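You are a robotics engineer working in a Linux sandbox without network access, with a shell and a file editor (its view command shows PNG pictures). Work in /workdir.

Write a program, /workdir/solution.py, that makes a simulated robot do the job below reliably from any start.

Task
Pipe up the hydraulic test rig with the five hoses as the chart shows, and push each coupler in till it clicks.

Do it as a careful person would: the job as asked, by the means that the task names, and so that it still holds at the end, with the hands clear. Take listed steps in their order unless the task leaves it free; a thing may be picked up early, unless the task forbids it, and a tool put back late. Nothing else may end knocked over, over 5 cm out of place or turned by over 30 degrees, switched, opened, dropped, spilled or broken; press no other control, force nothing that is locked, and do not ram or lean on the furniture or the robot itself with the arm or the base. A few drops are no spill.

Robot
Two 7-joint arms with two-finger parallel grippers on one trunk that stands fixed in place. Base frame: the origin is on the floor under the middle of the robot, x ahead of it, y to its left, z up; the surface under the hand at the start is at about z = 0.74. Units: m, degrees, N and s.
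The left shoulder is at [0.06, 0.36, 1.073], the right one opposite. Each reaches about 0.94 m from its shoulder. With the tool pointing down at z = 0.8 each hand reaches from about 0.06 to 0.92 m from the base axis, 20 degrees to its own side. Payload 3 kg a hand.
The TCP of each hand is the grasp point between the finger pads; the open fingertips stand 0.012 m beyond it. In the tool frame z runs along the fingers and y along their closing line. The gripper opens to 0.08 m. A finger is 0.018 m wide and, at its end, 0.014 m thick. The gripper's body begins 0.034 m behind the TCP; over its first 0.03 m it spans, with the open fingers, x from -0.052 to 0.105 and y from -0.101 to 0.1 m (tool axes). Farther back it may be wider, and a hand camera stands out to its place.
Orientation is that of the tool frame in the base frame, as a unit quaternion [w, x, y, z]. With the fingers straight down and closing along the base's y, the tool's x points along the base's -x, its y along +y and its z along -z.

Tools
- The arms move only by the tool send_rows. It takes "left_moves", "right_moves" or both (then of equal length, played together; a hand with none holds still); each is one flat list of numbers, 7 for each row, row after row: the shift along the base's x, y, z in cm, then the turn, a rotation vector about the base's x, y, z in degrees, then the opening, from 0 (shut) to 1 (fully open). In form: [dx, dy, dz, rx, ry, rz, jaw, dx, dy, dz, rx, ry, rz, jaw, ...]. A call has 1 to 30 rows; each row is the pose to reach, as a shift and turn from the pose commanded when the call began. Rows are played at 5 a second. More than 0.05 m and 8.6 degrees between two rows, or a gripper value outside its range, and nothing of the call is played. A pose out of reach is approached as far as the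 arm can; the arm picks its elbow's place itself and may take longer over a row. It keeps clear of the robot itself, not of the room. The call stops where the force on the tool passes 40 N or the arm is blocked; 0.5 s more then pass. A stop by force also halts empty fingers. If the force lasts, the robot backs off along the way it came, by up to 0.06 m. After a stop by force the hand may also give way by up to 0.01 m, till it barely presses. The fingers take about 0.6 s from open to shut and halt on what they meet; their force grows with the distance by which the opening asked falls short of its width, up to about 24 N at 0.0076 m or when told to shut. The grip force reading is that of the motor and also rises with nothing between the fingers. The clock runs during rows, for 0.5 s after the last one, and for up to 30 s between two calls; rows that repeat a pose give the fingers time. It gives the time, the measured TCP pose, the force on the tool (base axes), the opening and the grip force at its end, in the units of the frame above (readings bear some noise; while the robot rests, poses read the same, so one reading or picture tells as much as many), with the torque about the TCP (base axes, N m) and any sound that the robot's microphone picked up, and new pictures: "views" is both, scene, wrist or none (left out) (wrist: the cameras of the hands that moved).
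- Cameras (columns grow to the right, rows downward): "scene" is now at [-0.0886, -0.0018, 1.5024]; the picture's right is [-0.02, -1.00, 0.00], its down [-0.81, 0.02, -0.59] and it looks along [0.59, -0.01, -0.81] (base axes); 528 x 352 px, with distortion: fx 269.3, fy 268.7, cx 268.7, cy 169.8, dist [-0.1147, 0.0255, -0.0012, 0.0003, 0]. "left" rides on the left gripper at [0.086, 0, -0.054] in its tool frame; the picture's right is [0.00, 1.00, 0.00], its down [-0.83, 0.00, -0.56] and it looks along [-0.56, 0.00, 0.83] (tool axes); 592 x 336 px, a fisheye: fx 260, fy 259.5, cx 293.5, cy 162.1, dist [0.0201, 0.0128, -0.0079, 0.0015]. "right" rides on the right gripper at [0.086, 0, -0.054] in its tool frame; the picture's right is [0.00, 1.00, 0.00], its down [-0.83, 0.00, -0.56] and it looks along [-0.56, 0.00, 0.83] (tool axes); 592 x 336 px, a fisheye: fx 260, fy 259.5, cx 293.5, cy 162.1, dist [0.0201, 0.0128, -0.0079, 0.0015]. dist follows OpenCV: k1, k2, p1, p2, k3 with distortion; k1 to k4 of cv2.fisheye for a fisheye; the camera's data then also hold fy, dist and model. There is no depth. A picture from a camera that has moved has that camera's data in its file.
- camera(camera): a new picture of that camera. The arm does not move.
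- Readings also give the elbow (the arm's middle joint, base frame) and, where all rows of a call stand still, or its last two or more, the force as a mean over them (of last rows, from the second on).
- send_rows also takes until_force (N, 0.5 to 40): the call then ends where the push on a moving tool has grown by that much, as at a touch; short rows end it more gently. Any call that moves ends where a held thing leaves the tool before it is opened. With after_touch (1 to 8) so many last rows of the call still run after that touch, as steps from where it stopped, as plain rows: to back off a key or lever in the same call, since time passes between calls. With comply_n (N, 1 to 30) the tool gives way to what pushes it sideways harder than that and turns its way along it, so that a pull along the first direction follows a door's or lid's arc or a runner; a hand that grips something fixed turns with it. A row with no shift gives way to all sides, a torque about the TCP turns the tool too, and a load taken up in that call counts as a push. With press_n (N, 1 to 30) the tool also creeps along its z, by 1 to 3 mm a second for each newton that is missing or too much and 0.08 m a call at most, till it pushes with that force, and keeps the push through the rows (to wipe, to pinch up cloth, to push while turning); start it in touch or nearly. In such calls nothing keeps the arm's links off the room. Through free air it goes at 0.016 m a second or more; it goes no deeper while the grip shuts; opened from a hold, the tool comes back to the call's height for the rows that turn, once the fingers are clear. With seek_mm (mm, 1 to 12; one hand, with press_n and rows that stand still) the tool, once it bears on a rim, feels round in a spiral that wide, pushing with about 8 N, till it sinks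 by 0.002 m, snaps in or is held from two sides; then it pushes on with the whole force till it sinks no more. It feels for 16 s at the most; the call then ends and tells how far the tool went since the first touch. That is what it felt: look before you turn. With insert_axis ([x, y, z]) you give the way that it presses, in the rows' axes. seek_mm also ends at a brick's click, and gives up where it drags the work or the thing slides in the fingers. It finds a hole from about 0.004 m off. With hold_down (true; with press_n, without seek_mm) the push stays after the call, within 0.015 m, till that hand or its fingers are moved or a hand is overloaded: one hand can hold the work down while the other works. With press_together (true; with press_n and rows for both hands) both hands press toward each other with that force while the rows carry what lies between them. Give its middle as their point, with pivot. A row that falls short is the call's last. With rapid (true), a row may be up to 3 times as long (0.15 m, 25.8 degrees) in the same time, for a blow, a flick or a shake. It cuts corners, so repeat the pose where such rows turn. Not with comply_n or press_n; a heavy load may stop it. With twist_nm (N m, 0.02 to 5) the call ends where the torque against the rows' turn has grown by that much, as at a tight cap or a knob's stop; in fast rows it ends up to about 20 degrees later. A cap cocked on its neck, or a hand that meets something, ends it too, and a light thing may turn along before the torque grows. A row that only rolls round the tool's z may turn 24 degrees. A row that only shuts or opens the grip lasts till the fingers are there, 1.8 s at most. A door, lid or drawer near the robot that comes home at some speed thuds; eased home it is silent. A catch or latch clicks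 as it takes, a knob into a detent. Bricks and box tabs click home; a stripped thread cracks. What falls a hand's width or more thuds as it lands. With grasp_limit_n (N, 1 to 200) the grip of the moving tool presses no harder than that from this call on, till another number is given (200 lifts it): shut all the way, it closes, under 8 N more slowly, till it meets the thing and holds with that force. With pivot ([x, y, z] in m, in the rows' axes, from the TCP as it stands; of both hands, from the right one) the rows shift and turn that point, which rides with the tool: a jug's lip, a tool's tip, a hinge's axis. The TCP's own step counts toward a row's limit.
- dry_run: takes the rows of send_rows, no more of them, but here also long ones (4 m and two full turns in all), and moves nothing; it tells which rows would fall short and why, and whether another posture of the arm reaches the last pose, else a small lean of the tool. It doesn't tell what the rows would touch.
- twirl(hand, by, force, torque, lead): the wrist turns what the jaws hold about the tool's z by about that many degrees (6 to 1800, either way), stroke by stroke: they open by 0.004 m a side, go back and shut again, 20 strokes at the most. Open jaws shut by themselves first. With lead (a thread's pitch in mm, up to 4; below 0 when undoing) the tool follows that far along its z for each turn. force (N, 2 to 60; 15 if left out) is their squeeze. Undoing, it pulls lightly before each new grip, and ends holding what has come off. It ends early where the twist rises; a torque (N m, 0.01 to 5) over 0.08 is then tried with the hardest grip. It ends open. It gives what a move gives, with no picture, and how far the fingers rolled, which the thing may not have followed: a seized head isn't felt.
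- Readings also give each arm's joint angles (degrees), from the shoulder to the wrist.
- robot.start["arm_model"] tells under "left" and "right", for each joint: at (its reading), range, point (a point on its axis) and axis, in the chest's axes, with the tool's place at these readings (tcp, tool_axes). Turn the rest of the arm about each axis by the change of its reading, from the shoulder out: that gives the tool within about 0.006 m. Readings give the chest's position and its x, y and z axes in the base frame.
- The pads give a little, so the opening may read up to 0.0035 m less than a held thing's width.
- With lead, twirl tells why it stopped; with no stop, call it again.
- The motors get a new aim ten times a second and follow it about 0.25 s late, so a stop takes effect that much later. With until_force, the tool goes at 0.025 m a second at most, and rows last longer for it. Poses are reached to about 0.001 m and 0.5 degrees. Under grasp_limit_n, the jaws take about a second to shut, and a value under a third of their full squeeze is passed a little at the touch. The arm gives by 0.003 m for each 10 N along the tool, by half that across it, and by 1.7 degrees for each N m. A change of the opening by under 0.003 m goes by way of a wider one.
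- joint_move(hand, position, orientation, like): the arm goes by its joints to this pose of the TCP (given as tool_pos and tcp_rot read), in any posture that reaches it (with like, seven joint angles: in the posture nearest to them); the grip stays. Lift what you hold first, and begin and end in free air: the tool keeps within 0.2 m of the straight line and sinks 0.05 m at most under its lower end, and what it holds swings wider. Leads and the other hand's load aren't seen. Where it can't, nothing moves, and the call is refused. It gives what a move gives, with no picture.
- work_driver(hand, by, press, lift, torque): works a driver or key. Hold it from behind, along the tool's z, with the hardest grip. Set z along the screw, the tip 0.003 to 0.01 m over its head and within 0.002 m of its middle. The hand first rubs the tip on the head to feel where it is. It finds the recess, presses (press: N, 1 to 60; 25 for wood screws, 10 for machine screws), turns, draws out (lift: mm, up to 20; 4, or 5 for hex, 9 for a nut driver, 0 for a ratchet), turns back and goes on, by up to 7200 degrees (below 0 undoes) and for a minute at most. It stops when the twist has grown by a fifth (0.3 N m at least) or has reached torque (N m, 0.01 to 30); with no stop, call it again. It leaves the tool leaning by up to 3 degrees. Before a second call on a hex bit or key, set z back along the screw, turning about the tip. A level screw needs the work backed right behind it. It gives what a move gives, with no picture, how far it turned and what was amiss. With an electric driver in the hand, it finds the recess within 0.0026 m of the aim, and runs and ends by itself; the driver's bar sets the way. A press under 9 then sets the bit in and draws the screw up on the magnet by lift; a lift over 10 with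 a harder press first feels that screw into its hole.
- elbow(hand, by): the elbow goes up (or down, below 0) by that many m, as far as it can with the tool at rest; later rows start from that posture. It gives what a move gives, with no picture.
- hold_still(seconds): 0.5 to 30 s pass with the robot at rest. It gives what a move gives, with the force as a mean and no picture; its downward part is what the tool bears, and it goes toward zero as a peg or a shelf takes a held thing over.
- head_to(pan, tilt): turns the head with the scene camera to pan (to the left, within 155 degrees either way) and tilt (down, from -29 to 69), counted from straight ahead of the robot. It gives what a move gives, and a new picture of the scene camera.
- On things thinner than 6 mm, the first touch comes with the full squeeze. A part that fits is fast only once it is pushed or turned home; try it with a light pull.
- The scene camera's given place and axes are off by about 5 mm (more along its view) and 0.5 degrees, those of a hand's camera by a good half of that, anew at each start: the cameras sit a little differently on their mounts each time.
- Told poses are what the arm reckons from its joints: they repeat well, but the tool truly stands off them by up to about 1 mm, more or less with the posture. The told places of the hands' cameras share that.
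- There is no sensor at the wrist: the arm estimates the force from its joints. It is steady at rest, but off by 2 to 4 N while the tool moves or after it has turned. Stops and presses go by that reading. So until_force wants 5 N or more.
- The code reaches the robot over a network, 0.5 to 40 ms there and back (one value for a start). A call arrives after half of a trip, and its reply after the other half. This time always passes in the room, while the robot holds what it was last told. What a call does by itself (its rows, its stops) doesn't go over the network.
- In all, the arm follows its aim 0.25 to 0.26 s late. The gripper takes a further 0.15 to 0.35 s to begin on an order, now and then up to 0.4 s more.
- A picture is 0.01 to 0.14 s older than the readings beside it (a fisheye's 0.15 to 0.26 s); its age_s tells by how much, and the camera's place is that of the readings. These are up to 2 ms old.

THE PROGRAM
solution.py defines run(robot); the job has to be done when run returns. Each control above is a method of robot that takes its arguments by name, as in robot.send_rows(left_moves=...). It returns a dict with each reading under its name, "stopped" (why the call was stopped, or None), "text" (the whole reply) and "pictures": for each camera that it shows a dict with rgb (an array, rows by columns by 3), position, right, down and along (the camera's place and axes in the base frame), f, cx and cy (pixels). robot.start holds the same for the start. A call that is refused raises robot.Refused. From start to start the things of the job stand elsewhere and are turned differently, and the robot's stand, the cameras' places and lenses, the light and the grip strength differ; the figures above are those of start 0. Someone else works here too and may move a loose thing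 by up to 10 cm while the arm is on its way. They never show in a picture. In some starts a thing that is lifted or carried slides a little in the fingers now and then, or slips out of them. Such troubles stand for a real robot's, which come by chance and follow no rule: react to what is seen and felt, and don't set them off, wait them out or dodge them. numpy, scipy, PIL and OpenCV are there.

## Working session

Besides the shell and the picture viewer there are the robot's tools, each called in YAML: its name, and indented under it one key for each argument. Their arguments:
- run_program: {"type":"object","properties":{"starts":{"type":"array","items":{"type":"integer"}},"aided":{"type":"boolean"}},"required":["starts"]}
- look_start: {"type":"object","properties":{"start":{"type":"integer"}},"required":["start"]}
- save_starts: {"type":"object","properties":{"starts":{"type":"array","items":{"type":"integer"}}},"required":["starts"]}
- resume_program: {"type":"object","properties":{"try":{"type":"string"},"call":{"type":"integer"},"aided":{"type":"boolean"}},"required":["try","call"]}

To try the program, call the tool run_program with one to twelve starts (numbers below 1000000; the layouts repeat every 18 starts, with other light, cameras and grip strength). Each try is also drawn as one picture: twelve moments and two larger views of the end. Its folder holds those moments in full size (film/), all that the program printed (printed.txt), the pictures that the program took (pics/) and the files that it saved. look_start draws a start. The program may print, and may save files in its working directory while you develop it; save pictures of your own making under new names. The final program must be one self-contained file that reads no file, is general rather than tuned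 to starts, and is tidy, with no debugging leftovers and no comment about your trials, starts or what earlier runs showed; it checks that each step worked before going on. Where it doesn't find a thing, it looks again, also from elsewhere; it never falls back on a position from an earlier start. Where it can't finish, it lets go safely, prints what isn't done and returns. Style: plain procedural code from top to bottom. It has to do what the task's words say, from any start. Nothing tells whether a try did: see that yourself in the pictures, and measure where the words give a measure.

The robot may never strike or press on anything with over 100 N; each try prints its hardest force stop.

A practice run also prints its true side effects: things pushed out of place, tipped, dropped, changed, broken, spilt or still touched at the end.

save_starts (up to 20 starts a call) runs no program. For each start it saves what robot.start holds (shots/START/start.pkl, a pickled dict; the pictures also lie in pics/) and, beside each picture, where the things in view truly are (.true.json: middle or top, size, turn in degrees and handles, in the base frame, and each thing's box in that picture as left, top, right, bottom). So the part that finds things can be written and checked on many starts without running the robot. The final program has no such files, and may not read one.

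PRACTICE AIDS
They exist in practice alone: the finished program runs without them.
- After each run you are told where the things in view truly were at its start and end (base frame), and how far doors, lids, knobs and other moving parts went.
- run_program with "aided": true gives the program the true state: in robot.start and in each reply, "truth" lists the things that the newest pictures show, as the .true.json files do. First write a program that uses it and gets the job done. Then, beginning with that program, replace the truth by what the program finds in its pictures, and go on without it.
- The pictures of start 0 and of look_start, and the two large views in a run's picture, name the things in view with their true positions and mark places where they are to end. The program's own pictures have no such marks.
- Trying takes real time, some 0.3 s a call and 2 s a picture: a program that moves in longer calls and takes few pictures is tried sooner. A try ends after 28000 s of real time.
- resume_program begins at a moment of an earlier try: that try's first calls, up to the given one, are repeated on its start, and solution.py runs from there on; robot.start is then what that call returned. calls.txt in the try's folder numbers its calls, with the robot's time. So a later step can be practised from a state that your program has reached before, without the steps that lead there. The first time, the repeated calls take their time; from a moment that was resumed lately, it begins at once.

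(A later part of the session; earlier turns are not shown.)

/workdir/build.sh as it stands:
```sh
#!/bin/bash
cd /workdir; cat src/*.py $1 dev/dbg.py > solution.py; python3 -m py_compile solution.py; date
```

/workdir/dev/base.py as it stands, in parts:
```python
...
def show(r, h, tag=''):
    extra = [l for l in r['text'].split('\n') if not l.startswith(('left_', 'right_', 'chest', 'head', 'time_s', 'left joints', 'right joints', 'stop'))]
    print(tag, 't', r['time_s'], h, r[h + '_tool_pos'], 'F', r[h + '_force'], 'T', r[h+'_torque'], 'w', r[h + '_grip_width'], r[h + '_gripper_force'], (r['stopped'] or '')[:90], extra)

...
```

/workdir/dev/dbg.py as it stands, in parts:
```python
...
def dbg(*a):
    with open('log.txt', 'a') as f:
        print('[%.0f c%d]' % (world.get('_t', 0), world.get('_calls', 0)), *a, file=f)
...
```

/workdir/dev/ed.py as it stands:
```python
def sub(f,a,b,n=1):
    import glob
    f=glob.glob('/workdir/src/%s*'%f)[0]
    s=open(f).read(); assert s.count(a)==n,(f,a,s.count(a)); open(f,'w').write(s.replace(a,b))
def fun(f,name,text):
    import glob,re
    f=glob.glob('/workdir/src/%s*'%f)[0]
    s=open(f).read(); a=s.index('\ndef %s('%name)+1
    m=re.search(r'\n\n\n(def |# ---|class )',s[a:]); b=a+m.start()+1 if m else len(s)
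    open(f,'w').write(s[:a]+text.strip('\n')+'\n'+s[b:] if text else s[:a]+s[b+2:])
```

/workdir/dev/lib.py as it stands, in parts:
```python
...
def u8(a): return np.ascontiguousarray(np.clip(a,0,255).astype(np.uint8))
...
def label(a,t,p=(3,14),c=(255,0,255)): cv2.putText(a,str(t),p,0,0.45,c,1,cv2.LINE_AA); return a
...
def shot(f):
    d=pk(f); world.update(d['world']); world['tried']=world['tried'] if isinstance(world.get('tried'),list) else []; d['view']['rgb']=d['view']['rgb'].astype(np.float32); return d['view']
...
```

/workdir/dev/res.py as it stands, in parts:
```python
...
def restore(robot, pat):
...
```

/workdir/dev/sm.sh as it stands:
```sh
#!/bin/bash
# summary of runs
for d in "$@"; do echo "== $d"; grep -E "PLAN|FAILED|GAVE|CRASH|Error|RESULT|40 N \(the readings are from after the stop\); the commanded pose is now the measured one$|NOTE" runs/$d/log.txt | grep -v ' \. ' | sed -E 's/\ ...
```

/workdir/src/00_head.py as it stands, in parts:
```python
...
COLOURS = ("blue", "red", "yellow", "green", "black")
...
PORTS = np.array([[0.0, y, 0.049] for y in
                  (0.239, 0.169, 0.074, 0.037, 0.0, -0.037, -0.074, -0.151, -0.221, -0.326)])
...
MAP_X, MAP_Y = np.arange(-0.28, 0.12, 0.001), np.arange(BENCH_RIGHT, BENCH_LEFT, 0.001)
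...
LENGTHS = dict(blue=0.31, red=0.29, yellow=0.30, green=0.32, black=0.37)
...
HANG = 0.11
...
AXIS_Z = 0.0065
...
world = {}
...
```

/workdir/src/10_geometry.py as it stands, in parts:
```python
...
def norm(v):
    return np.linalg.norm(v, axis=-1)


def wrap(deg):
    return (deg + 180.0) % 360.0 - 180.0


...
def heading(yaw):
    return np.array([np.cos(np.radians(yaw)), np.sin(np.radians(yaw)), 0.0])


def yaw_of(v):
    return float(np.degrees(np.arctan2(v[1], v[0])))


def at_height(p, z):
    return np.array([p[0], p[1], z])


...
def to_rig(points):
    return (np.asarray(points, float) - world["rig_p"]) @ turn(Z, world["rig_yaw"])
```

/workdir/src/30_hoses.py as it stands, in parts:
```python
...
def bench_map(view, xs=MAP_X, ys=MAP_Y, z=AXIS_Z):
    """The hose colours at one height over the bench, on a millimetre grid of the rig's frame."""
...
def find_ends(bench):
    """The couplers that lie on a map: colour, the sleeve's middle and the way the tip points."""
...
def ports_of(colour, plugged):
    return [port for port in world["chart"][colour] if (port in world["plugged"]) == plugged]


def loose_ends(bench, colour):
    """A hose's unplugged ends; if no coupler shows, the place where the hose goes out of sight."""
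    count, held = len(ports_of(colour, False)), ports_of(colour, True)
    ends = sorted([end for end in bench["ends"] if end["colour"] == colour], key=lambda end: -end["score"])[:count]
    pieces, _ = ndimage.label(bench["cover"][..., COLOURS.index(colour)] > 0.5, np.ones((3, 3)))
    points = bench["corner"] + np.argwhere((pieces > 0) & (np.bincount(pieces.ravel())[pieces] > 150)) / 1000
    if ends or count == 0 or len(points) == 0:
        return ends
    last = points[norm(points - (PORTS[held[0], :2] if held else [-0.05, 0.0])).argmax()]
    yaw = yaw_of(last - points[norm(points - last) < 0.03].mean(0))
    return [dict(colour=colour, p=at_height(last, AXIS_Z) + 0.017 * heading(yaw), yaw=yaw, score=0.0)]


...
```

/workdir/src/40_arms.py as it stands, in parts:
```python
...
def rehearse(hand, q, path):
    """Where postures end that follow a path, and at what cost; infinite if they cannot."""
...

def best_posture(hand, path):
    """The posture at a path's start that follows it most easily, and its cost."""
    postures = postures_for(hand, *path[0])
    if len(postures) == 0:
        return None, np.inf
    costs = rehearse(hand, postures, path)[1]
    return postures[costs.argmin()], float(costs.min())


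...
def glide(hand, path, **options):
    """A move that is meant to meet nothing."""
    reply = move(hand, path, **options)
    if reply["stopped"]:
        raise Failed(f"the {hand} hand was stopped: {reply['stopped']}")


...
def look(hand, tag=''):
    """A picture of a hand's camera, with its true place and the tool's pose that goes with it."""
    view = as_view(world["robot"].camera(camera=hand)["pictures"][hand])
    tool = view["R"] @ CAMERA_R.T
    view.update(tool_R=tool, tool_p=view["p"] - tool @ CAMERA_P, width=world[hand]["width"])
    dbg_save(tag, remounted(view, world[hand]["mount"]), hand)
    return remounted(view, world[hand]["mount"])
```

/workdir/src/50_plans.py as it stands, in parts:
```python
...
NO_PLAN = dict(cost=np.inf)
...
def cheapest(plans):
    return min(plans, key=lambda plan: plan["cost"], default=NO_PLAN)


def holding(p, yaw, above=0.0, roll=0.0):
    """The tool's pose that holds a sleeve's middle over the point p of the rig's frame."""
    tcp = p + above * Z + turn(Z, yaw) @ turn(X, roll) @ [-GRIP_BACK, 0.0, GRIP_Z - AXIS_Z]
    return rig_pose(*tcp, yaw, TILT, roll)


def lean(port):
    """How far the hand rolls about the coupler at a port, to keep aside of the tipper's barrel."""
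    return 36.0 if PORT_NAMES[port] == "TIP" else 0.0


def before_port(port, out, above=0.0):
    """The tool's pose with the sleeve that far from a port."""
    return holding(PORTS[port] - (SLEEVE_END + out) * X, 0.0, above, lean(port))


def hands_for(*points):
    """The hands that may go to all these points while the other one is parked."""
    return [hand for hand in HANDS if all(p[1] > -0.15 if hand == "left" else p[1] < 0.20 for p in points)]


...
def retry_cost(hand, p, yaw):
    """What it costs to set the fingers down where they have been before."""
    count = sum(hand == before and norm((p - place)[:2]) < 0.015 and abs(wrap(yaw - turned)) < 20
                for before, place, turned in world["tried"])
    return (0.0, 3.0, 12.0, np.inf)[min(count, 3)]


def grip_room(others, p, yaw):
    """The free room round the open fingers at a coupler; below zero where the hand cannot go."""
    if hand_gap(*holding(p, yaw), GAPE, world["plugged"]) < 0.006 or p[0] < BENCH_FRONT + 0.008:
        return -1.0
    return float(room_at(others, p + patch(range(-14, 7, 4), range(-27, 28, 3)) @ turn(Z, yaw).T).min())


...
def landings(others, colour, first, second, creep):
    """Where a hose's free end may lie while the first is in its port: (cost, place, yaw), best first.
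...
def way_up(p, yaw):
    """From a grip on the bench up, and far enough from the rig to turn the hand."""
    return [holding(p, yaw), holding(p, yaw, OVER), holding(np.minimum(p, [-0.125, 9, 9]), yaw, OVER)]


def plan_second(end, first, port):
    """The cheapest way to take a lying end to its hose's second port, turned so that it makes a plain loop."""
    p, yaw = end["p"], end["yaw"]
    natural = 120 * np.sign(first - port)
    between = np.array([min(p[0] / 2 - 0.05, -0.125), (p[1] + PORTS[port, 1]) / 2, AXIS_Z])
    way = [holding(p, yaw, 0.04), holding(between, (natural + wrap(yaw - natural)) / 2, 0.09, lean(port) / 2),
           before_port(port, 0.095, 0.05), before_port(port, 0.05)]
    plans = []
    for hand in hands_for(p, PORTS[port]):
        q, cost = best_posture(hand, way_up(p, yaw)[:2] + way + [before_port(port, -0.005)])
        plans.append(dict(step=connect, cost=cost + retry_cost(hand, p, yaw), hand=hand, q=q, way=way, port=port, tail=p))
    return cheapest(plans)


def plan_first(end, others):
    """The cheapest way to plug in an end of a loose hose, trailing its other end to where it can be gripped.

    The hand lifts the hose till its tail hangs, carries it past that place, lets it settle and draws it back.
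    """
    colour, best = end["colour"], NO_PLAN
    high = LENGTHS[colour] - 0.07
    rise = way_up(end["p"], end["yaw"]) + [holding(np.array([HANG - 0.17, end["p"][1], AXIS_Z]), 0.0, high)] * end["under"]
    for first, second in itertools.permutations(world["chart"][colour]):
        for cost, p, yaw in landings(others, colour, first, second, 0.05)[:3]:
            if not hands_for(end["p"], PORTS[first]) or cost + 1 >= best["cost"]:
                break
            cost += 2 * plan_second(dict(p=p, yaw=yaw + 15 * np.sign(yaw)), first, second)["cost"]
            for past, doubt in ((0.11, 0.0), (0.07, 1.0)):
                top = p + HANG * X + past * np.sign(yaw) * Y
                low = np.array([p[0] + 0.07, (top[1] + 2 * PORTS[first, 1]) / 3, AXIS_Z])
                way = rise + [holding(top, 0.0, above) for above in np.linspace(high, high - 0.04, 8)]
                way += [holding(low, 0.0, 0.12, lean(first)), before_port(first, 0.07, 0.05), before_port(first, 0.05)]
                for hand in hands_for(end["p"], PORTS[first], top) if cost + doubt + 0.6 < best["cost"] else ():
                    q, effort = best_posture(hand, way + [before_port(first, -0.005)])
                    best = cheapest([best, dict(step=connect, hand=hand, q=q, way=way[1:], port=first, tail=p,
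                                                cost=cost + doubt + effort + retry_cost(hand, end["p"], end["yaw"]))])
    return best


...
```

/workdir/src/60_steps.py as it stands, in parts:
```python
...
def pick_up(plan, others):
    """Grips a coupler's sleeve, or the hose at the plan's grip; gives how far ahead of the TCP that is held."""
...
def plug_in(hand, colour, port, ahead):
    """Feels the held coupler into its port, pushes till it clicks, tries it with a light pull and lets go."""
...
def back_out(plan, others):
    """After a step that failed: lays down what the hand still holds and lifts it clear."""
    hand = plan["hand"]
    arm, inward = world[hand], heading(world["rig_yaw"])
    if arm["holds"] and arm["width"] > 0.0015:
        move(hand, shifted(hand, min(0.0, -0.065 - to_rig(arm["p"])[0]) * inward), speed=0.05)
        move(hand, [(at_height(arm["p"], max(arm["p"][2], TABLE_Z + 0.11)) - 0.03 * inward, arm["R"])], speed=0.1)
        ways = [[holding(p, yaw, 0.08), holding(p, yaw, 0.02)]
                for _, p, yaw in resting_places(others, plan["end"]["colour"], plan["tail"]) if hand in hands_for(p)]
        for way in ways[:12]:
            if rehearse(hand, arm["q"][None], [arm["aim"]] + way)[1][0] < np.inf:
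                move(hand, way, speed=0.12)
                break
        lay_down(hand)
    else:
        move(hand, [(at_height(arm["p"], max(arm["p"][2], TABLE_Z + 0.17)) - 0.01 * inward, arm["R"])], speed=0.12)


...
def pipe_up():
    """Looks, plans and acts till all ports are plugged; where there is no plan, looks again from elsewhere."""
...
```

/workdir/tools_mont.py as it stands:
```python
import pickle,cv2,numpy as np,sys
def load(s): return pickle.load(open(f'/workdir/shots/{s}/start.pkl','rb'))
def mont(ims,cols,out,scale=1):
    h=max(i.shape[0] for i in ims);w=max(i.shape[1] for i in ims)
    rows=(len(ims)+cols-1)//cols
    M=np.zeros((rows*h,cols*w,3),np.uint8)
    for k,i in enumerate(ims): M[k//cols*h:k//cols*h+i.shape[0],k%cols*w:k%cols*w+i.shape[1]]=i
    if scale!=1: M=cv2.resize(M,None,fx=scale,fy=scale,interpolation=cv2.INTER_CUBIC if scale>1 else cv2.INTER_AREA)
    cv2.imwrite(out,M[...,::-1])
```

```bash
cd /workdir && cat > tmp/e.py <<'EOF'
exec(open('/workdir/dev/ed.py').read())
fun('50','plan_second','''
def way_in(port):
    return [before_port(port, 0.05), before_port(port, -0.005)]


def way_draping(colour, port, p, past):
    """Carries a hanging hose sideways past the place p, lets its tail settle, and draws it back there on the way to a port."""
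    high, top = LENGTHS[colour] - 0.07, p + HANG * X + past * Y
    low = np.array([p[0] + 0.07, (top[1] + 2 * PORTS[port, 1]) / 3, AXIS_Z])
    return ([holding(top, 0.0, above) for above in np.linspace(high, high - 0.04, 8)]
            + [holding(low, 0.0, 0.12, lean(port)), before_port(port, 0.07, 0.05)])


def plan_second(end, first, port):
    """The cheapest way to take a lying end to its hose's second port, turned so that it makes a plain loop."""
    p, yaw = end["p"], end["yaw"]
    natural = 120 * np.sign(first - port)
    between = np.array([min(p[0] / 2 - 0.05, -0.125), (p[1] + PORTS[port, 1]) / 2, AXIS_Z])
    way = [holding(p, yaw, 0.04), holding(between, (natural + wrap(yaw - natural)) / 2, 0.09, lean(port) / 2),
           before_port(port, 0.095, 0.05)]
    plans = []
    for hand in hands_for(p, PORTS[port]):
        q, cost = best_posture(hand, way_up(p, yaw)[:2] + way + way_in(port))
        plans.append(dict(step=connect, cost=cost + retry_cost(hand, p, yaw), hand=hand, q=q, way=way, port=port, tail=p))
    return cheapest(plans)
''')
fun('50','plan_first','''
def plan_first(end, others):
    """The cheapest way to plug in an end of a loose hose, trailing its other end to where it can be gripped."""
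    colour, best = end["colour"], NO_PLAN
    rise = way_up(end["p"], end["yaw"])
    if end["under"]:
        rise.append(holding(np.array([HANG - 0.17, end["p"][1], AXIS_Z]), 0.0, LENGTHS[colour] - 0.07))
    for first, second in itertools.permutations(world["chart"][colour]):
        for cost, p, yaw in landings(others, colour, first, second, 0.05)[:3]:
            if not hands_for(end["p"], PORTS[first]) or cost + 1 >= best["cost"]:
                break
            cost += 2 * plan_second(dict(p=p, yaw=yaw + 15 * np.sign(yaw)), first, second)["cost"]
            for past, doubt in ((0.11 * np.sign(yaw), 0.0), (0.07 * np.sign(yaw), 1.0)):
                way = rise + way_draping(colour, first, p, past)
                for hand in hands_for(end["p"], PORTS[first], p + past * Y) if cost + doubt + 0.6 < best["cost"] else ():
                    q, effort = best_posture(hand, way + way_in(first))
                    best = cheapest([best, dict(step=connect, hand=hand, q=q, way=way[1:], port=first, tail=p, past=past,
                                                cost=cost + doubt + effort + retry_cost(hand, end["p"], end["yaw"]))])
    return best
''')
fun('60','connect','''
def trailing_end(hand, colour):
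    """The lying end of the hose that this hand holds, else where the hose goes out of sight; None if it does not show."""
    bench, tcp = bench_map(look(hand, 'tail_' + colour)), to_rig(world[hand]["p"])
    bench["cover"][:, np.abs(MAP_Y - tcp[1]) < 0.07] = 0
    ends = [end for end in find_ends(bench) if end["colour"] == colour]
    return max(ends or last_seen(bench, colour, tcp), key=lambda end: end["score"], default=None)


def settle_tail(plan, others):
    """Drapes the held hose again while its tail lies off its place and could not be gripped there."""
    hand, colour, aim = plan["hand"], plan["end"]["colour"], plan["tail"]
    for _ in range(3):
        tail = trailing_end(hand, colour)
        dbg('NOTE tail', tail and (tail['p'][:2].round(3), round(tail['yaw']), round(tail['score'], 1), round(grip_room(others, tail["p"] + 0.004 * X, tail["yaw"]), 3)))
        if tail is None or norm(tail["p"] - plan["tail"]) < 0.02 or grip_room(others, tail["p"] + 0.004 * X, tail["yaw"]) > 0.003:
            return
        miss = np.clip(tail["p"][0] - plan["tail"][0], -0.06, 0.08)
        ways = [(aim - part * miss * X, way_draping(colour, plan["port"], aim - part * miss * X, plan["past"])) for part in (1.0, 0.6, 0.3)]
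        ways = [(place, way) for place, way in ways if can_follow(hand, way + way_in(plan["port"]))]
        if not ways:
            return
        aim, way = ways[0]
        glide(hand, way, speed=0.15, hold=1)


def connect(plan, others):
    ahead = pick_up(plan, others)
    glide(plan["hand"], plan["way"], speed=0.15, hold=1)
    if "past" in plan:
        settle_tail(plan, others)
    plug_in(plan["hand"], plan["end"]["colour"], plan["port"], ahead)
''')
sub('60','''            if rehearse(hand, arm["q"][None], [arm["aim"]] + way)[1][0] < np.inf:''','''            if can_follow(hand, way):''')
sub('40','''def best_posture(hand, path):''','''def can_follow(hand, way):
    """Whether the arm gets along a way from where it is now."""
    return rehearse(hand, world[hand]["q"][None], [world[hand]["aim"]] + way)[1][0] < np.inf


def best_posture(hand, path):''')
fun('30','loose_ends','''
def last_seen(bench, colour, start):
    """Where a hose that comes from start goes out of sight, as a list of one end or none."""
    pieces, _ = ndimage.label(bench["cover"][..., COLOURS.index(colour)] > 0.5, np.ones((3, 3)))
    points = bench["corner"] + np.argwhere((pieces > 0) & (np.bincount(pieces.ravel())[pieces] > 150)) / 1000
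    if len(points) == 0:
        return []
    last = points[norm(points - start[:2]).argmax()]
    yaw = yaw_of(last - points[norm(points - last) < 0.03].mean(0))
    return [dict(colour=colour, p=at_height(last, AXIS_Z) + 0.017 * heading(yaw), yaw=yaw, score=0.0)]


def loose_ends(bench, colour):
    """A hose's unplugged ends; if no coupler shows, the place where the hose goes out of sight."""
    count, held = len(ports_of(colour, False)), ports_of(colour, True)
    ends = sorted([end for end in bench["ends"] if end["colour"] == colour], key=lambda end: -end["score"])
    return (ends or last_seen(bench, colour, PORTS[held[0]] if held else -0.05 * X))[:count]
''')
EOF
python3 tmp/e.py && ./build.sh && grep -n "PLAN 43" -A2 runs/019_start8/log.txt | cut -c1-100; sed -n 222,227p runs/019_start8/calls.txt | cut -c1-100
```

```text
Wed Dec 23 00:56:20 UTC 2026
351:[414 c224] PLAN 43 connect right green [-0.19   0.188] DOWN far [-0.16   0.001] cost 1.6
352-[418 c225]    . joint l [-98.6, 499.0, 279.7] F [1.6, 1.2, 0.6] w 0.0 29.9 q -24 -5 -6 131 -6 63
353-[420 c226]    . joint r [-189.2, 181.8, 128.7] F [1.8, -0.8, 1.2] w 0.0 33.3 q 54 40 11 94 -4 38
222 413.9 s joint_move
223 413.9 s camera
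224 413.9 s camera
225 417.5 s joint_move
226 420.1 s joint_move
227 421.9 s send_rows
```

```bash
cd /workdir && cat > tmp/x.py <<'EOF'
def run(robot):
    restore(robot, '019_*/*over')
    pipe_up()
    dbg('RESULT', sorted(set(range(10)) - world['plugged']))
EOF
./build.sh "dev/res.py tmp/x.py"
```

```text
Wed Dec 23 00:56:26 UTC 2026
```

resume_program:
  try: "019_start8"
  call: 222
  aided: true

```text
start 8: the program ran to its end; ended at 520 s after 62 calls; force stops 0; side effects: none; picture: runs/020_start8/film.png
truly, at the start (base frame, m): blue hose middle [0.362, 0.321, 0.744]; blue hose coupler middle [0.361, 0.471, 0.746], turned 53.0 degrees; blue hose coupler middle [0.363, 0.172, 0.746], turned 58.0 degrees; red hose middle [0.501, 0.283, 0.744]; red hose coupler middle [0.504, 0.423, 0.746], turned -41.0 degrees; red hose coupler middle [0.496, 0.143, 0.746], turned 45.0 degrees; yellow hose middle [0.479, -0.176, 0.744]; yellow hose coupler middle [0.475, -0.031, 0.746], turned 62.0 degrees; yellow hose coupler middle [0.483, -0.321, 0.746], turned 53.0 degrees; green hose middle [0.507, 0.383, 0.744]; green hose coupler middle [0.502, 0.538, 0.746], turned 65.0 degrees; green hose coupler middle [0.513, 0.229, 0.747], turned -84.0 degrees; black hose middle [0.37, -0.072, 0.744]; black hose coupler middle [0.347, 0.107, 0.746], turned 69.0 degrees; black hose coupler middle [0.393, -0.251, 0.746], turned 103.0 degrees; hose chart middle [0.821, -0.03, 0.873], turned -86.0 degrees
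truly, at the end (base frame, m): blue hose middle [0.48, 0.258, 0.78]; blue hose coupler middle [0.55, 0.18, 0.79], turned -61.0 degrees; blue hose coupler middle [0.551, 0.345, 0.79], turned 24.0 degrees; red hose middle [0.482, 0.205, 0.776]; red hose coupler middle [0.55, 0.143, 0.79], turned 90.0 degrees; red hose coupler middle [0.55, 0.275, 0.79], turned -90.0 degrees; yellow hose middle [0.482, 0.022, 0.782]; yellow hose coupler middle [0.55, 0.106, 0.79], turned -90.0 degrees; yellow hose coupler middle [0.55, -0.045, 0.79], turned 48.0 degrees; green hose middle [0.482, -0.03, 0.782]; green hose coupler middle [0.55, -0.115, 0.79], turned -84.0 degrees; green hose coupler middle [0.551, 0.069, 0.79], turned 60.0 degrees; black hose middle [0.483, -0.096, 0.775]; black hose coupler middle [0.55, -0.219, 0.79], turned 88.0 degrees; black hose coupler middle [0.55, 0.032, 0.79], turned 91.0 degrees; hose chart middle [0.821, -0.03, 0.873], turned -86.0 degrees
```

```bash
cd /workdir && ./build.sh; dev/sm.sh 020_start8; python3 - <<'EOF'
import sys; sys.path.insert(0,'/workdir'); exec(open('/workdir/dev/lib.py').read())
mont([u8(shot(f)['rgb']) for f in sorted(glob.glob('runs/020_start8/*tail*.pkl'))],2,'tmp/a.png')
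EOF
```

```text
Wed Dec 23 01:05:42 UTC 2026
== 020_start8
[415 c227] 1 connect right green [-.189  .187] DOWN far (-.16,.001) cost 1.6
[437 c237] NOTE tail (([-.12 ,  .005]), 72, 2.2, -1.0)
[445 c240] NOTE tail (([-.153, -.008]), 99, .0, .039)
[463 c254] 7 rake right green [-.14  .  ] at -121,-9,0 cost -2.3
[485 c264] 9 connect right green [-.222 -.032] B far (-.222,-.032) cost -9.5
[520 c286] RESULT []
```

View /workdir/tmp/a.png

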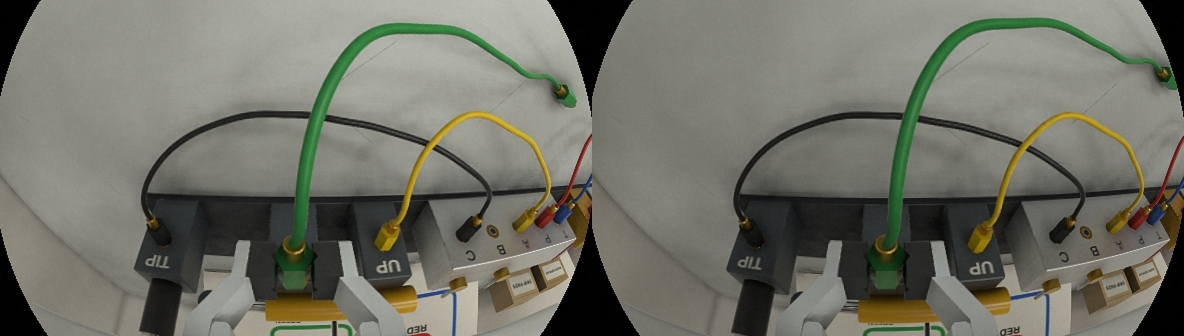

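```bash
cd /workdir && cat > tmp/e.py <<'EOF'
exec(open('/workdir/dev/ed.py').read())
fun('50','way_draping','''
def way_draping(colour, port, p, past):
    """Carries a hanging hose sideways past the place p, lets its tail settle, and draws it back there on the way to a port.

    At the end the hand leans so that its camera sees the tail.
    """
    high, top, roll = LENGTHS[colour] - 0.07, p + HANG * X + past * Y, lean(port) or 16 * np.sign(past)
    low = np.array([p[0] + 0.07, (top[1] + 2 * PORTS[port, 1]) / 3, AXIS_Z])
    return ([holding(top, 0.0, above) for above in np.linspace(high, high - 0.04, 8)]
            + [holding(low, 0.0, 0.12, lean(port)), holding(PORTS[port] - 0.08 * X, 0.0, 0.05, roll)])
''')
sub('60','0.004 * X, tail["yaw"]','0.006 * X, tail["yaw"]',2)
EOF
python3 tmp/e.py && ./build.sh
```

```text
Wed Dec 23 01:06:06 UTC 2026
```

run_program:
  starts: [9,10,11,12,13,14,15,16,17]
  aided: true

```text
start 9: the program ran to its end; ended at 516 s after 288 calls; force stops 0; side effects: none; picture: runs/021_start9/film.png
truly, at the start (base frame, m): blue hose middle [0.424, 0.201, 0.744]; blue hose coupler middle [0.42, 0.351, 0.746], turned 55.0 degrees; blue hose coupler middle [0.428, 0.051, 0.746], turned 59.0 degrees; red hose middle [0.592, 0.252, 0.744]; red hose coupler middle [0.658, 0.377, 0.746], turned 27.0 degrees; red hose coupler middle [0.549, 0.119, 0.746], turned 67.0 degrees; yellow hose middle [0.536, -0.251, 0.744]; yellow hose coupler middle [0.54, -0.106, 0.746], turned 59.0 degrees; yellow hose coupler middle [0.531, -0.396, 0.746], turned 50.0 degrees; green hose middle [0.466, 0.082, 0.744]; green hose coupler middle [0.449, 0.236, 0.746], turned 54.0 degrees; green hose coupler middle [0.482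, -0.072, 0.746], turned 92.0 degrees; black hose middle [0.503, -0.341, 0.744]; black hose coupler middle [0.472, -0.163, 0.746], turned 75.0 degrees; black hose coupler middle [0.533, -0.518, 0.746], turned 105.0 degrees
truly, at the end (base frame, m): blue hose middle [0.533, 0.157, 0.772]; blue hose coupler middle [0.601, 0.245, 0.79], turned 7.0 degrees; blue hose coupler middle [0.6, 0.08, 0.789], turned -180.0 degrees; red hose middle [0.532, 0.111, 0.773]; red hose coupler middle [0.6, 0.175, 0.79], turned -86.0 degrees; red hose coupler middle [0.6, 0.043, 0.79], turned -90.0 degrees; yellow hose middle [0.532, -0.078, 0.782]; yellow hose coupler middle [0.6, 0.006, 0.79], turned 81.0 degrees; yellow hose coupler middle [0.6, -0.145, 0.79], turned 91.0 degrees; green hose middle [0.533, -0.129, 0.776]; green hose coupler middle [0.6, -0.031, 0.79], turned -45.0 degrees; green hose coupler middle [0.6, -0.215, 0.79], turned 100.0 degrees; black hose middle [0.532, -0.197, 0.778]; black hose coupler middle [0.601, -0.068, 0.79], turned -90.0 degrees; black hose coupler middle [0.6, -0.32, 0.79], turned -91.0 degrees; hose chart middle [0.882, 0.039, 0.873], turned -91.0 degrees
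All ten couplers are in.

start 10: the program ran to its end; ended at 727 s after 387 calls; force stops 0; side effects: none; picture: runs/021_start10/film.png
truly, at the start (base frame, m): blue hose middle [0.439, 0.352, 0.744]; blue hose coupler middle [0.446, 0.502, 0.746], turned 51.0 degrees; blue hose coupler middle [0.432, 0.202, 0.746], turned 55.0 degrees; red hose middle [0.555, 0.224, 0.744]; red hose coupler middle [0.535, 0.363, 0.746], turned 51.0 degrees; red hose coupler middle [0.575, 0.086, 0.746], turned 65.0 degrees; yellow hose middle [0.604, -0.214, 0.744]; yellow hose coupler middle [0.577, -0.071, 0.746], turned 71.0 degrees; yellow hose coupler middle [0.632, -0.356, 0.746], turned 62.0 degrees; green hose middle [0.58, 0.374, 0.744]; green hose coupler middle [0.586, 0.529, 0.746], turned 46.0 degrees; green hose coupler middle [0.573, 0.219, 0.746], turned 83.0 degrees; black hose middle [0.426, -0.016, 0.744]; black hose coupler middle [0.372, 0.155, 0.746], turned 79.0 degrees; black hose coupler middle [0.479, -0.188, 0.746], turned 113.0 degrees; hose chart middle [0.886, 0.018, 0.873], turned -98.0 degrees
truly, at the end (base frame, m): blue hose middle [0.529, 0.26, 0.78]; blue hose coupler middle [0.6, 0.345, 0.79], turned -87.0 degrees; blue hose coupler middle [0.6, 0.18, 0.79], turned -90.0 degrees; red hose middle [0.53, 0.204, 0.778]; red hose coupler middle [0.6, 0.143, 0.79], turned 88.0 degrees; red hose coupler middle [0.6, 0.275, 0.789], turned -93.0 degrees; yellow hose middle [0.531, 0.024, 0.782]; yellow hose coupler middle [0.601, 0.106, 0.79], turned -89.0 degrees; yellow hose coupler middle [0.601, -0.045, 0.79], turned -89.0 degrees; green hose middle [0.533, -0.03, 0.777]; green hose coupler middle [0.601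, -0.115, 0.79], turned -89.0 degrees; green hose coupler middle [0.6, 0.069, 0.79], turned -162.0 degrees; black hose middle [0.535, -0.098, 0.776]; black hose coupler middle [0.6, -0.22, 0.79], turned -90.0 degrees; black hose coupler middle [0.601, 0.032, 0.79], turned -89.0 degrees; hose chart middle [0.886, 0.018, 0.873], turned -98.0 degrees
All ten couplers are in.

start 11: the program ran to its end; ended at 608 s after 328 calls; force stops 0; side effects: none; picture: runs/021_start11/film.png
truly, at the start (base frame, m): blue hose middle [0.573, 0.388, 0.744]; blue hose coupler middle [0.549, 0.536, 0.746], turned 82.0 degrees; blue hose coupler middle [0.597, 0.24, 0.746], turned 115.0 degrees; red hose middle [0.494, 0.227, 0.744]; red hose coupler middle [0.569, 0.346, 0.751], turned 12.0 degrees; red hose coupler middle [0.432, 0.102, 0.746], turned 101.0 degrees; yellow hose middle [0.603, -0.142, 0.744]; yellow hose coupler middle [0.567, -0.002, 0.746], turned 75.0 degrees; yellow hose coupler middle [0.639, -0.283, 0.746], turned 66.0 degrees; green hose middle [0.527, 0.275, 0.745]; green hose coupler middle [0.544, 0.43, 0.746], turned 150.0 degrees; green hose coupler middle [0.507, 0.121, 0.746], turned -29.0 degrees; black hose middle [0.573, -0.063, 0.744]; black hose coupler middle [0.602, 0.115, 0.746], turned 56.0 degrees; black hose coupler middle [0.542, -0.24, 0.746], turned 86.0 degrees
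truly, at the end (base frame, m): blue hose middle [0.582, 0.256, 0.773]; blue hose coupler middle [0.649, 0.18, 0.79], turned 15.0 degrees; blue hose coupler middle [0.65, 0.345, 0.789], turned 92.0 degrees; red hose middle [0.582, 0.202, 0.775]; red hose coupler middle [0.65, 0.143, 0.79], turned -1.0 degrees; red hose coupler middle [0.65, 0.275, 0.79], turned -173.0 degrees; yellow hose middle [0.582, 0.022, 0.782]; yellow hose coupler middle [0.651, 0.106, 0.79], turned -91.0 degrees; yellow hose coupler middle [0.65, -0.045, 0.79], turned -90.0 degrees; green hose middle [0.582, -0.026, 0.778]; green hose coupler middle [0.65, 0.069, 0.789], turned -90.0 degrees; green hose coupler middle [0.651, -0.115, 0.79], turned -90.0 degrees; black hose middle [0.581, -0.097, 0.782]; black hose coupler middle [0.651, 0.032, 0.79], turned -158.0 degrees; black hose coupler middle [0.65, -0.22, 0.79], turned -96.0 degrees; hose chart middle [0.955, 0.014, 0.873], turned -90.0 degrees
All ten couplers are in.

start 12: the program ran to its end; ended at 686 s after 363 calls; force stops 0; side effects: none; picture: runs/021_start12/film.png
truly, at the start (base frame, m): blue hose middle [0.32, 0.188, 0.744]; blue hose coupler middle [0.323, 0.338, 0.746], turned 52.0 degrees; blue hose coupler middle [0.317, 0.039, 0.746], turned 56.0 degrees; red hose middle [0.442, 0.121, 0.744]; red hose coupler middle [0.473, 0.258, 0.746], turned 14.0 degrees; red hose coupler middle [0.411, -0.016, 0.746], turned 125.0 degrees; yellow hose middle [0.484, -0.354, 0.744]; yellow hose coupler middle [0.45, -0.213, 0.746], turned 74.0 degrees; yellow hose coupler middle [0.518, -0.495, 0.746], turned 65.0 degrees; green hose middle [0.423, 0.158, 0.745]; green hose coupler middle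 [0.393, 0.31, 0.746], turned -176.0 degrees; green hose coupler middle [0.452, 0.005, 0.747], turned -58.0 degrees; black hose middle [0.414, -0.226, 0.744]; black hose coupler middle [0.468, -0.055, 0.746], turned 47.0 degrees; black hose coupler middle [0.359, -0.398, 0.746], turned 78.0 degrees; hose chart middle [0.748, -0.045, 0.873], turned -90.0 degrees
truly, at the end (base frame, m): blue hose middle [0.43, 0.108, 0.78]; blue hose coupler middle [0.5, 0.03, 0.79], turned 47.0 degrees; blue hose coupler middle [0.5, 0.195, 0.79], turned -19.0 degrees; red hose middle [0.432, 0.053, 0.777]; red hose coupler middle [0.501, -0.007, 0.79], turned 91.0 degrees; red hose coupler middle [0.501, 0.125, 0.79], turned 94.0 degrees; yellow hose middle [0.432, -0.122, 0.778]; yellow hose coupler middle [0.501, -0.044, 0.79], turned -90.0 degrees; yellow hose coupler middle [0.5, -0.195, 0.79], turned -93.0 degrees; green hose middle [0.431, -0.174, 0.787]; green hose coupler middle [0.5, -0.081, 0.79], turned -91.0 degrees; green hose coupler middle [0.501, -0.265, 0.79], turned -89.0 degrees; black hose middle [0.433, -0.247, 0.781]; black hose coupler middle [0.5, -0.37, 0.79], turned -90.0 degrees; black hose coupler middle [0.5, -0.118, 0.79], turned -91.0 degrees; hose chart middle [0.748, -0.045, 0.873], turned -90.0 degrees
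All ten couplers are in.

start 13: the program ran to its end; ended at 533 s after 300 calls; force stops 0; side effects: none; picture: runs/021_start13/film.png
truly, at the start (base frame, m): blue hose middle [0.501, 0.182, 0.744]; blue hose coupler middle [0.499, 0.332, 0.746], turned 54.0 degrees; blue hose coupler middle [0.504, 0.032, 0.746], turned 58.0 degrees; red hose middle [0.647, 0.183, 0.744]; red hose coupler middle [0.619, 0.32, 0.746], turned 54.0 degrees; red hose coupler middle [0.674, 0.045, 0.746], turned 68.0 degrees; yellow hose middle [0.674, -0.285, 0.744]; yellow hose coupler middle [0.642, -0.144, 0.746], turned 73.0 degrees; yellow hose coupler middle [0.707, -0.426, 0.746], turned 64.0 degrees; green hose middle [0.533, 0.055, 0.744]; green hose coupler middle [0.591, 0.199, 0.746], turned 26.0 degrees; green hose coupler middle [0.476, -0.089, 0.746], turned 64.0 degrees; black hose middle [0.512, -0.252, 0.744]; black hose coupler middle [0.554, -0.077, 0.746], turned 48.0 degrees; black hose coupler middle [0.47, -0.427, 0.746], turned 82.0 degrees
truly, at the end (base frame, m): blue hose middle [0.632, 0.155, 0.776]; blue hose coupler middle [0.7, 0.08, 0.79], turned -50.0 degrees; blue hose coupler middle [0.7, 0.245, 0.79], turned 97.0 degrees; red hose middle [0.631, 0.103, 0.777]; red hose coupler middle [0.701, 0.175, 0.789], turned -30.0 degrees; red hose coupler middle [0.7, 0.043, 0.79], turned -109.0 degrees; yellow hose middle [0.632, -0.077, 0.78]; yellow hose coupler middle [0.7, 0.006, 0.79], turned 85.0 degrees; yellow hose coupler middle [0.701, -0.145, 0.79], turned -93.0 degrees; green hose middle [0.632, -0.13, 0.779]; green hose coupler middle [0.701, -0.031, 0.79], turned -88.0 degrees; green hose coupler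 middle [0.7, -0.215, 0.79], turned 90.0 degrees; black hose middle [0.634, -0.195, 0.772]; black hose coupler middle [0.701, -0.068, 0.79], turned -84.0 degrees; black hose coupler middle [0.701, -0.32, 0.789], turned -109.0 degrees; hose chart middle [0.978, -0.053, 0.873], turned -84.0 degrees
All ten couplers are in.

start 14: the program ran to its end; ended at 691 s after 371 calls; force stops 0; side effects: none; picture: runs/021_start14/film.png
truly, at the start (base frame, m): blue hose middle [0.428, 0.192, 0.744]; blue hose coupler middle [0.406, 0.341, 0.746], turned 118.0 degrees; blue hose coupler middle [0.434, 0.042, 0.746], turned 108.0 degrees; red hose middle [0.548, 0.157, 0.744]; red hose coupler middle [0.586, 0.29, 0.746], turned 10.0 degrees; red hose coupler middle [0.526, 0.017, 0.746], turned 92.0 degrees; yellow hose middle [0.465, -0.254, 0.744]; yellow hose coupler middle [0.471, -0.109, 0.746], turned 38.0 degrees; yellow hose coupler middle [0.46, -0.399, 0.746], turned 26.0 degrees; green hose middle [0.404, -0.003, 0.744]; green hose coupler middle [0.36, 0.144, 0.746], turned 95.0 degrees; green hose coupler middle [0.424, -0.157, 0.746], turned 81.0 degrees; black hose middle [0.485, -0.425, 0.744]; black hose coupler middle [0.448, -0.249, 0.746], turned 95.0 degrees; black hose coupler middle [0.513, -0.603, 0.746], turned 106.0 degrees; box of drip pads middle [0.918, 0.283, 0.781], turned -91.0 degrees
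truly, at the end (base frame, m): blue hose middle [0.487, 0.101, 0.774]; blue hose coupler middle [0.55, 0.195, 0.79], turned 72.0 degrees; blue hose coupler middle [0.549, 0.031, 0.79], turned -9.0 degrees; red hose middle [0.504, 0.065, 0.778]; red hose coupler middle [0.551, -0.007, 0.791], turned 92.0 degrees; red hose coupler middle [0.55, 0.125, 0.79], turned 39.0 degrees; yellow hose middle [0.481, -0.128, 0.784]; yellow hose coupler middle [0.55, -0.044, 0.79], turned -91.0 degrees; yellow hose coupler middle [0.55, -0.195, 0.79], turned 90.0 degrees; green hose middle [0.484, -0.179, 0.774]; green hose coupler middle [0.551, -0.265, 0.79], turned -90.0 degrees; green hose coupler middle [0.55, -0.081, 0.79], turned 18.0 degrees; black hose middle [0.484, -0.247, 0.776]; black hose coupler middle [0.551, -0.118, 0.79], turned -89.0 degrees; black hose coupler middle [0.55, -0.37, 0.79], turned -90.0 degrees
Not connected: P

start 15: the program ran to its end; ended at 705 s after 358 calls; force stops 2, the hardest at 40 N; side effects: none; picture: runs/021_start15/film.png
truly, at the start (base frame, m): blue hose middle [0.399, 0.357, 0.744]; blue hose coupler middle [0.417, 0.505, 0.746], turned 47.0 degrees; blue hose coupler middle [0.382, 0.208, 0.746], turned 51.0 degrees; red hose middle [0.518, 0.315, 0.744]; red hose coupler middle [0.542, 0.453, 0.746], turned 33.0 degrees; red hose coupler middle [0.495, 0.177, 0.746], turned 47.0 degrees; yellow hose middle [0.445, -0.139, 0.744]; yellow hose coupler middle [0.46, 0.005, 0.746], turned 55.0 degrees; yellow hose coupler middle [0.431, -0.283, 0.746], turned 45.0 degrees; green hose middle [0.522, 0.145, 0.744]; green hose coupler middle [0.526, 0.299, 0.746], turned 47.0 degrees; green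 hose coupler middle [0.518, -0.01, 0.746], turned 84.0 degrees; black hose middle [0.385, -0.088, 0.744]; black hose coupler middle [0.393, 0.092, 0.746], turned 60.0 degrees; black hose coupler middle [0.378, -0.268, 0.746], turned 93.0 degrees; hose chart middle [0.849, 0.087, 0.873], turned -84.0 degrees
truly, at the end (base frame, m): blue hose middle [0.48, 0.258, 0.78]; blue hose coupler middle [0.55, 0.345, 0.789], turned 71.0 degrees; blue hose coupler middle [0.55, 0.18, 0.79], turned 88.0 degrees; red hose middle [0.482, 0.205, 0.779]; red hose coupler middle [0.55, 0.143, 0.79], turned 90.0 degrees; red hose coupler middle [0.551, 0.275, 0.79], turned 90.0 degrees; yellow hose middle [0.483, 0.023, 0.778]; yellow hose coupler middle [0.551, 0.106, 0.79], turned -89.0 degrees; yellow hose coupler middle [0.55, -0.045, 0.79], turned -88.0 degrees; green hose middle [0.482, -0.029, 0.782]; green hose coupler middle [0.551, -0.115, 0.79], turned -91.0 degrees; green hose coupler middle [0.55, 0.069, 0.791], turned -85.0 degrees; black hose middle [0.485, -0.082, 0.782]; black hose coupler middle [0.551, 0.032, 0.79], turned 90.0 degrees; black hose coupler middle [0.55, -0.22, 0.79], turned 90.0 degrees
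All ten couplers are in.

start 16: the program ran to its end; ended at 569 s after 313 calls; force stops 0; side effects: none; picture: runs/021_start16/film.png
truly, at the start (base frame, m): blue hose middle [0.334, 0.054, 0.744]; blue hose coupler middle [0.345, 0.203, 0.746], turned 49.0 degrees; blue hose coupler middle [0.324, -0.096, 0.746], turned 53.0 degrees; red hose middle [0.484, 0.236, 0.744]; red hose coupler middle [0.487, 0.376, 0.746], turned 42.0 degrees; red hose coupler middle [0.48, 0.096, 0.746], turned 55.0 degrees; yellow hose middle [0.487, -0.199, 0.744]; yellow hose coupler middle [0.482, -0.054, 0.746], turned 63.0 degrees; yellow hose coupler middle [0.493, -0.343, 0.746], turned 53.0 degrees; green hose middle [0.438, 0.162, 0.744]; green hose coupler middle [0.412, 0.315, 0.746], turned 58.0 degrees; green hose coupler middle [0.464, 0.009, 0.746], turned 95.0 degrees; black hose middle [0.431, -0.215, 0.744]; black hose coupler middle [0.405, -0.037, 0.746], turned 70.0 degrees; black hose coupler middle [0.456, -0.393, 0.746], turned 104.0 degrees
truly, at the end (base frame, m): blue hose middle [0.481, 0.157, 0.775]; blue hose coupler middle [0.551, 0.08, 0.79], turned 1.0 degrees; blue hose coupler middle [0.549, 0.245, 0.79], turned -164.0 degrees; red hose middle [0.481, 0.103, 0.777]; red hose coupler middle [0.55, 0.175, 0.79], turned 46.0 degrees; red hose coupler middle [0.55, 0.043, 0.79], turned -106.0 degrees; yellow hose middle [0.482, -0.077, 0.778]; yellow hose coupler middle [0.55, -0.145, 0.79], turned 88.0 degrees; yellow hose coupler middle [0.551, 0.006, 0.79], turned 89.0 degrees; green hose middle [0.482, -0.129, 0.779]; green hose coupler middle [0.55, -0.215, 0.791], turned 179.0 degrees; green hose coupler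 middle [0.55, -0.031, 0.79], turned 73.0 degrees; black hose middle [0.484, -0.198, 0.775]; black hose coupler middle [0.55, -0.32, 0.79], turned 89.0 degrees; black hose coupler middle [0.55, -0.068, 0.789], turned 92.0 degrees; hose chart middle [0.821, -0.113, 0.873], turned -98.0 degrees
All ten couplers are in.

start 17: the program ran to its end; ended at 637 s after 347 calls; force stops 1, the hardest at 40 N; side effects: none; picture: runs/021_start17/film.png
truly, at the start (base frame, m): blue hose middle [0.479, 0.172, 0.744]; blue hose coupler middle [0.477, 0.322, 0.746], turned 54.0 degrees; blue hose coupler middle [0.481, 0.022, 0.746], turned 58.0 degrees; red hose middle [0.635, 0.068, 0.744]; red hose coupler middle [0.614, 0.207, 0.746], turned 52.0 degrees; red hose coupler middle [0.665, -0.068, 0.746], turned 103.0 degrees; yellow hose middle [0.6, -0.149, 0.744]; yellow hose coupler middle [0.609, -0.004, 0.746], turned 38.0 degrees; yellow hose coupler middle [0.59, -0.293, 0.746], turned 61.0 degrees; green hose middle [0.601, 0.163, 0.744]; green hose coupler middle [0.547, 0.309, 0.746], turned 100.0 degrees; green hose coupler middle [0.659, 0.019, 0.747], turned -61.0 degrees; black hose middle [0.616, -0.212, 0.745]; black hose coupler middle [0.57, -0.038, 0.746], turned -11.0 degrees; black hose coupler middle [0.664, -0.386, 0.746], turned 175.0 degrees
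truly, at the end (base frame, m): blue hose middle [0.633, 0.16, 0.772]; blue hose coupler middle [0.701, 0.08, 0.789], turned 4.0 degrees; blue hose coupler middle [0.701, 0.245, 0.79], turned -89.0 degrees; red hose middle [0.631, 0.103, 0.776]; red hose coupler middle [0.701, 0.043, 0.79], turned 37.0 degrees; red hose coupler middle [0.701, 0.175, 0.789], turned -93.0 degrees; yellow hose middle [0.63, -0.075, 0.781]; yellow hose coupler middle [0.701, -0.145, 0.79], turned 161.0 degrees; yellow hose coupler middle [0.7, 0.006, 0.79], turned 122.0 degrees; green hose middle [0.632, -0.128, 0.783]; green hose coupler middle [0.701, -0.031, 0.791], turned -90.0 degrees; green hose coupler middle [0.701, -0.215, 0.789], turned -95.0 degrees; black hose middle [0.633, -0.195, 0.775]; black hose coupler middle [0.7, -0.32, 0.79], turned 90.0 degrees; black hose coupler middle [0.7, -0.068, 0.79], turned 98.0 degrees; hose chart middle [0.965, -0.111, 0.873], turned -95.0 degrees
All ten couplers are in.
```

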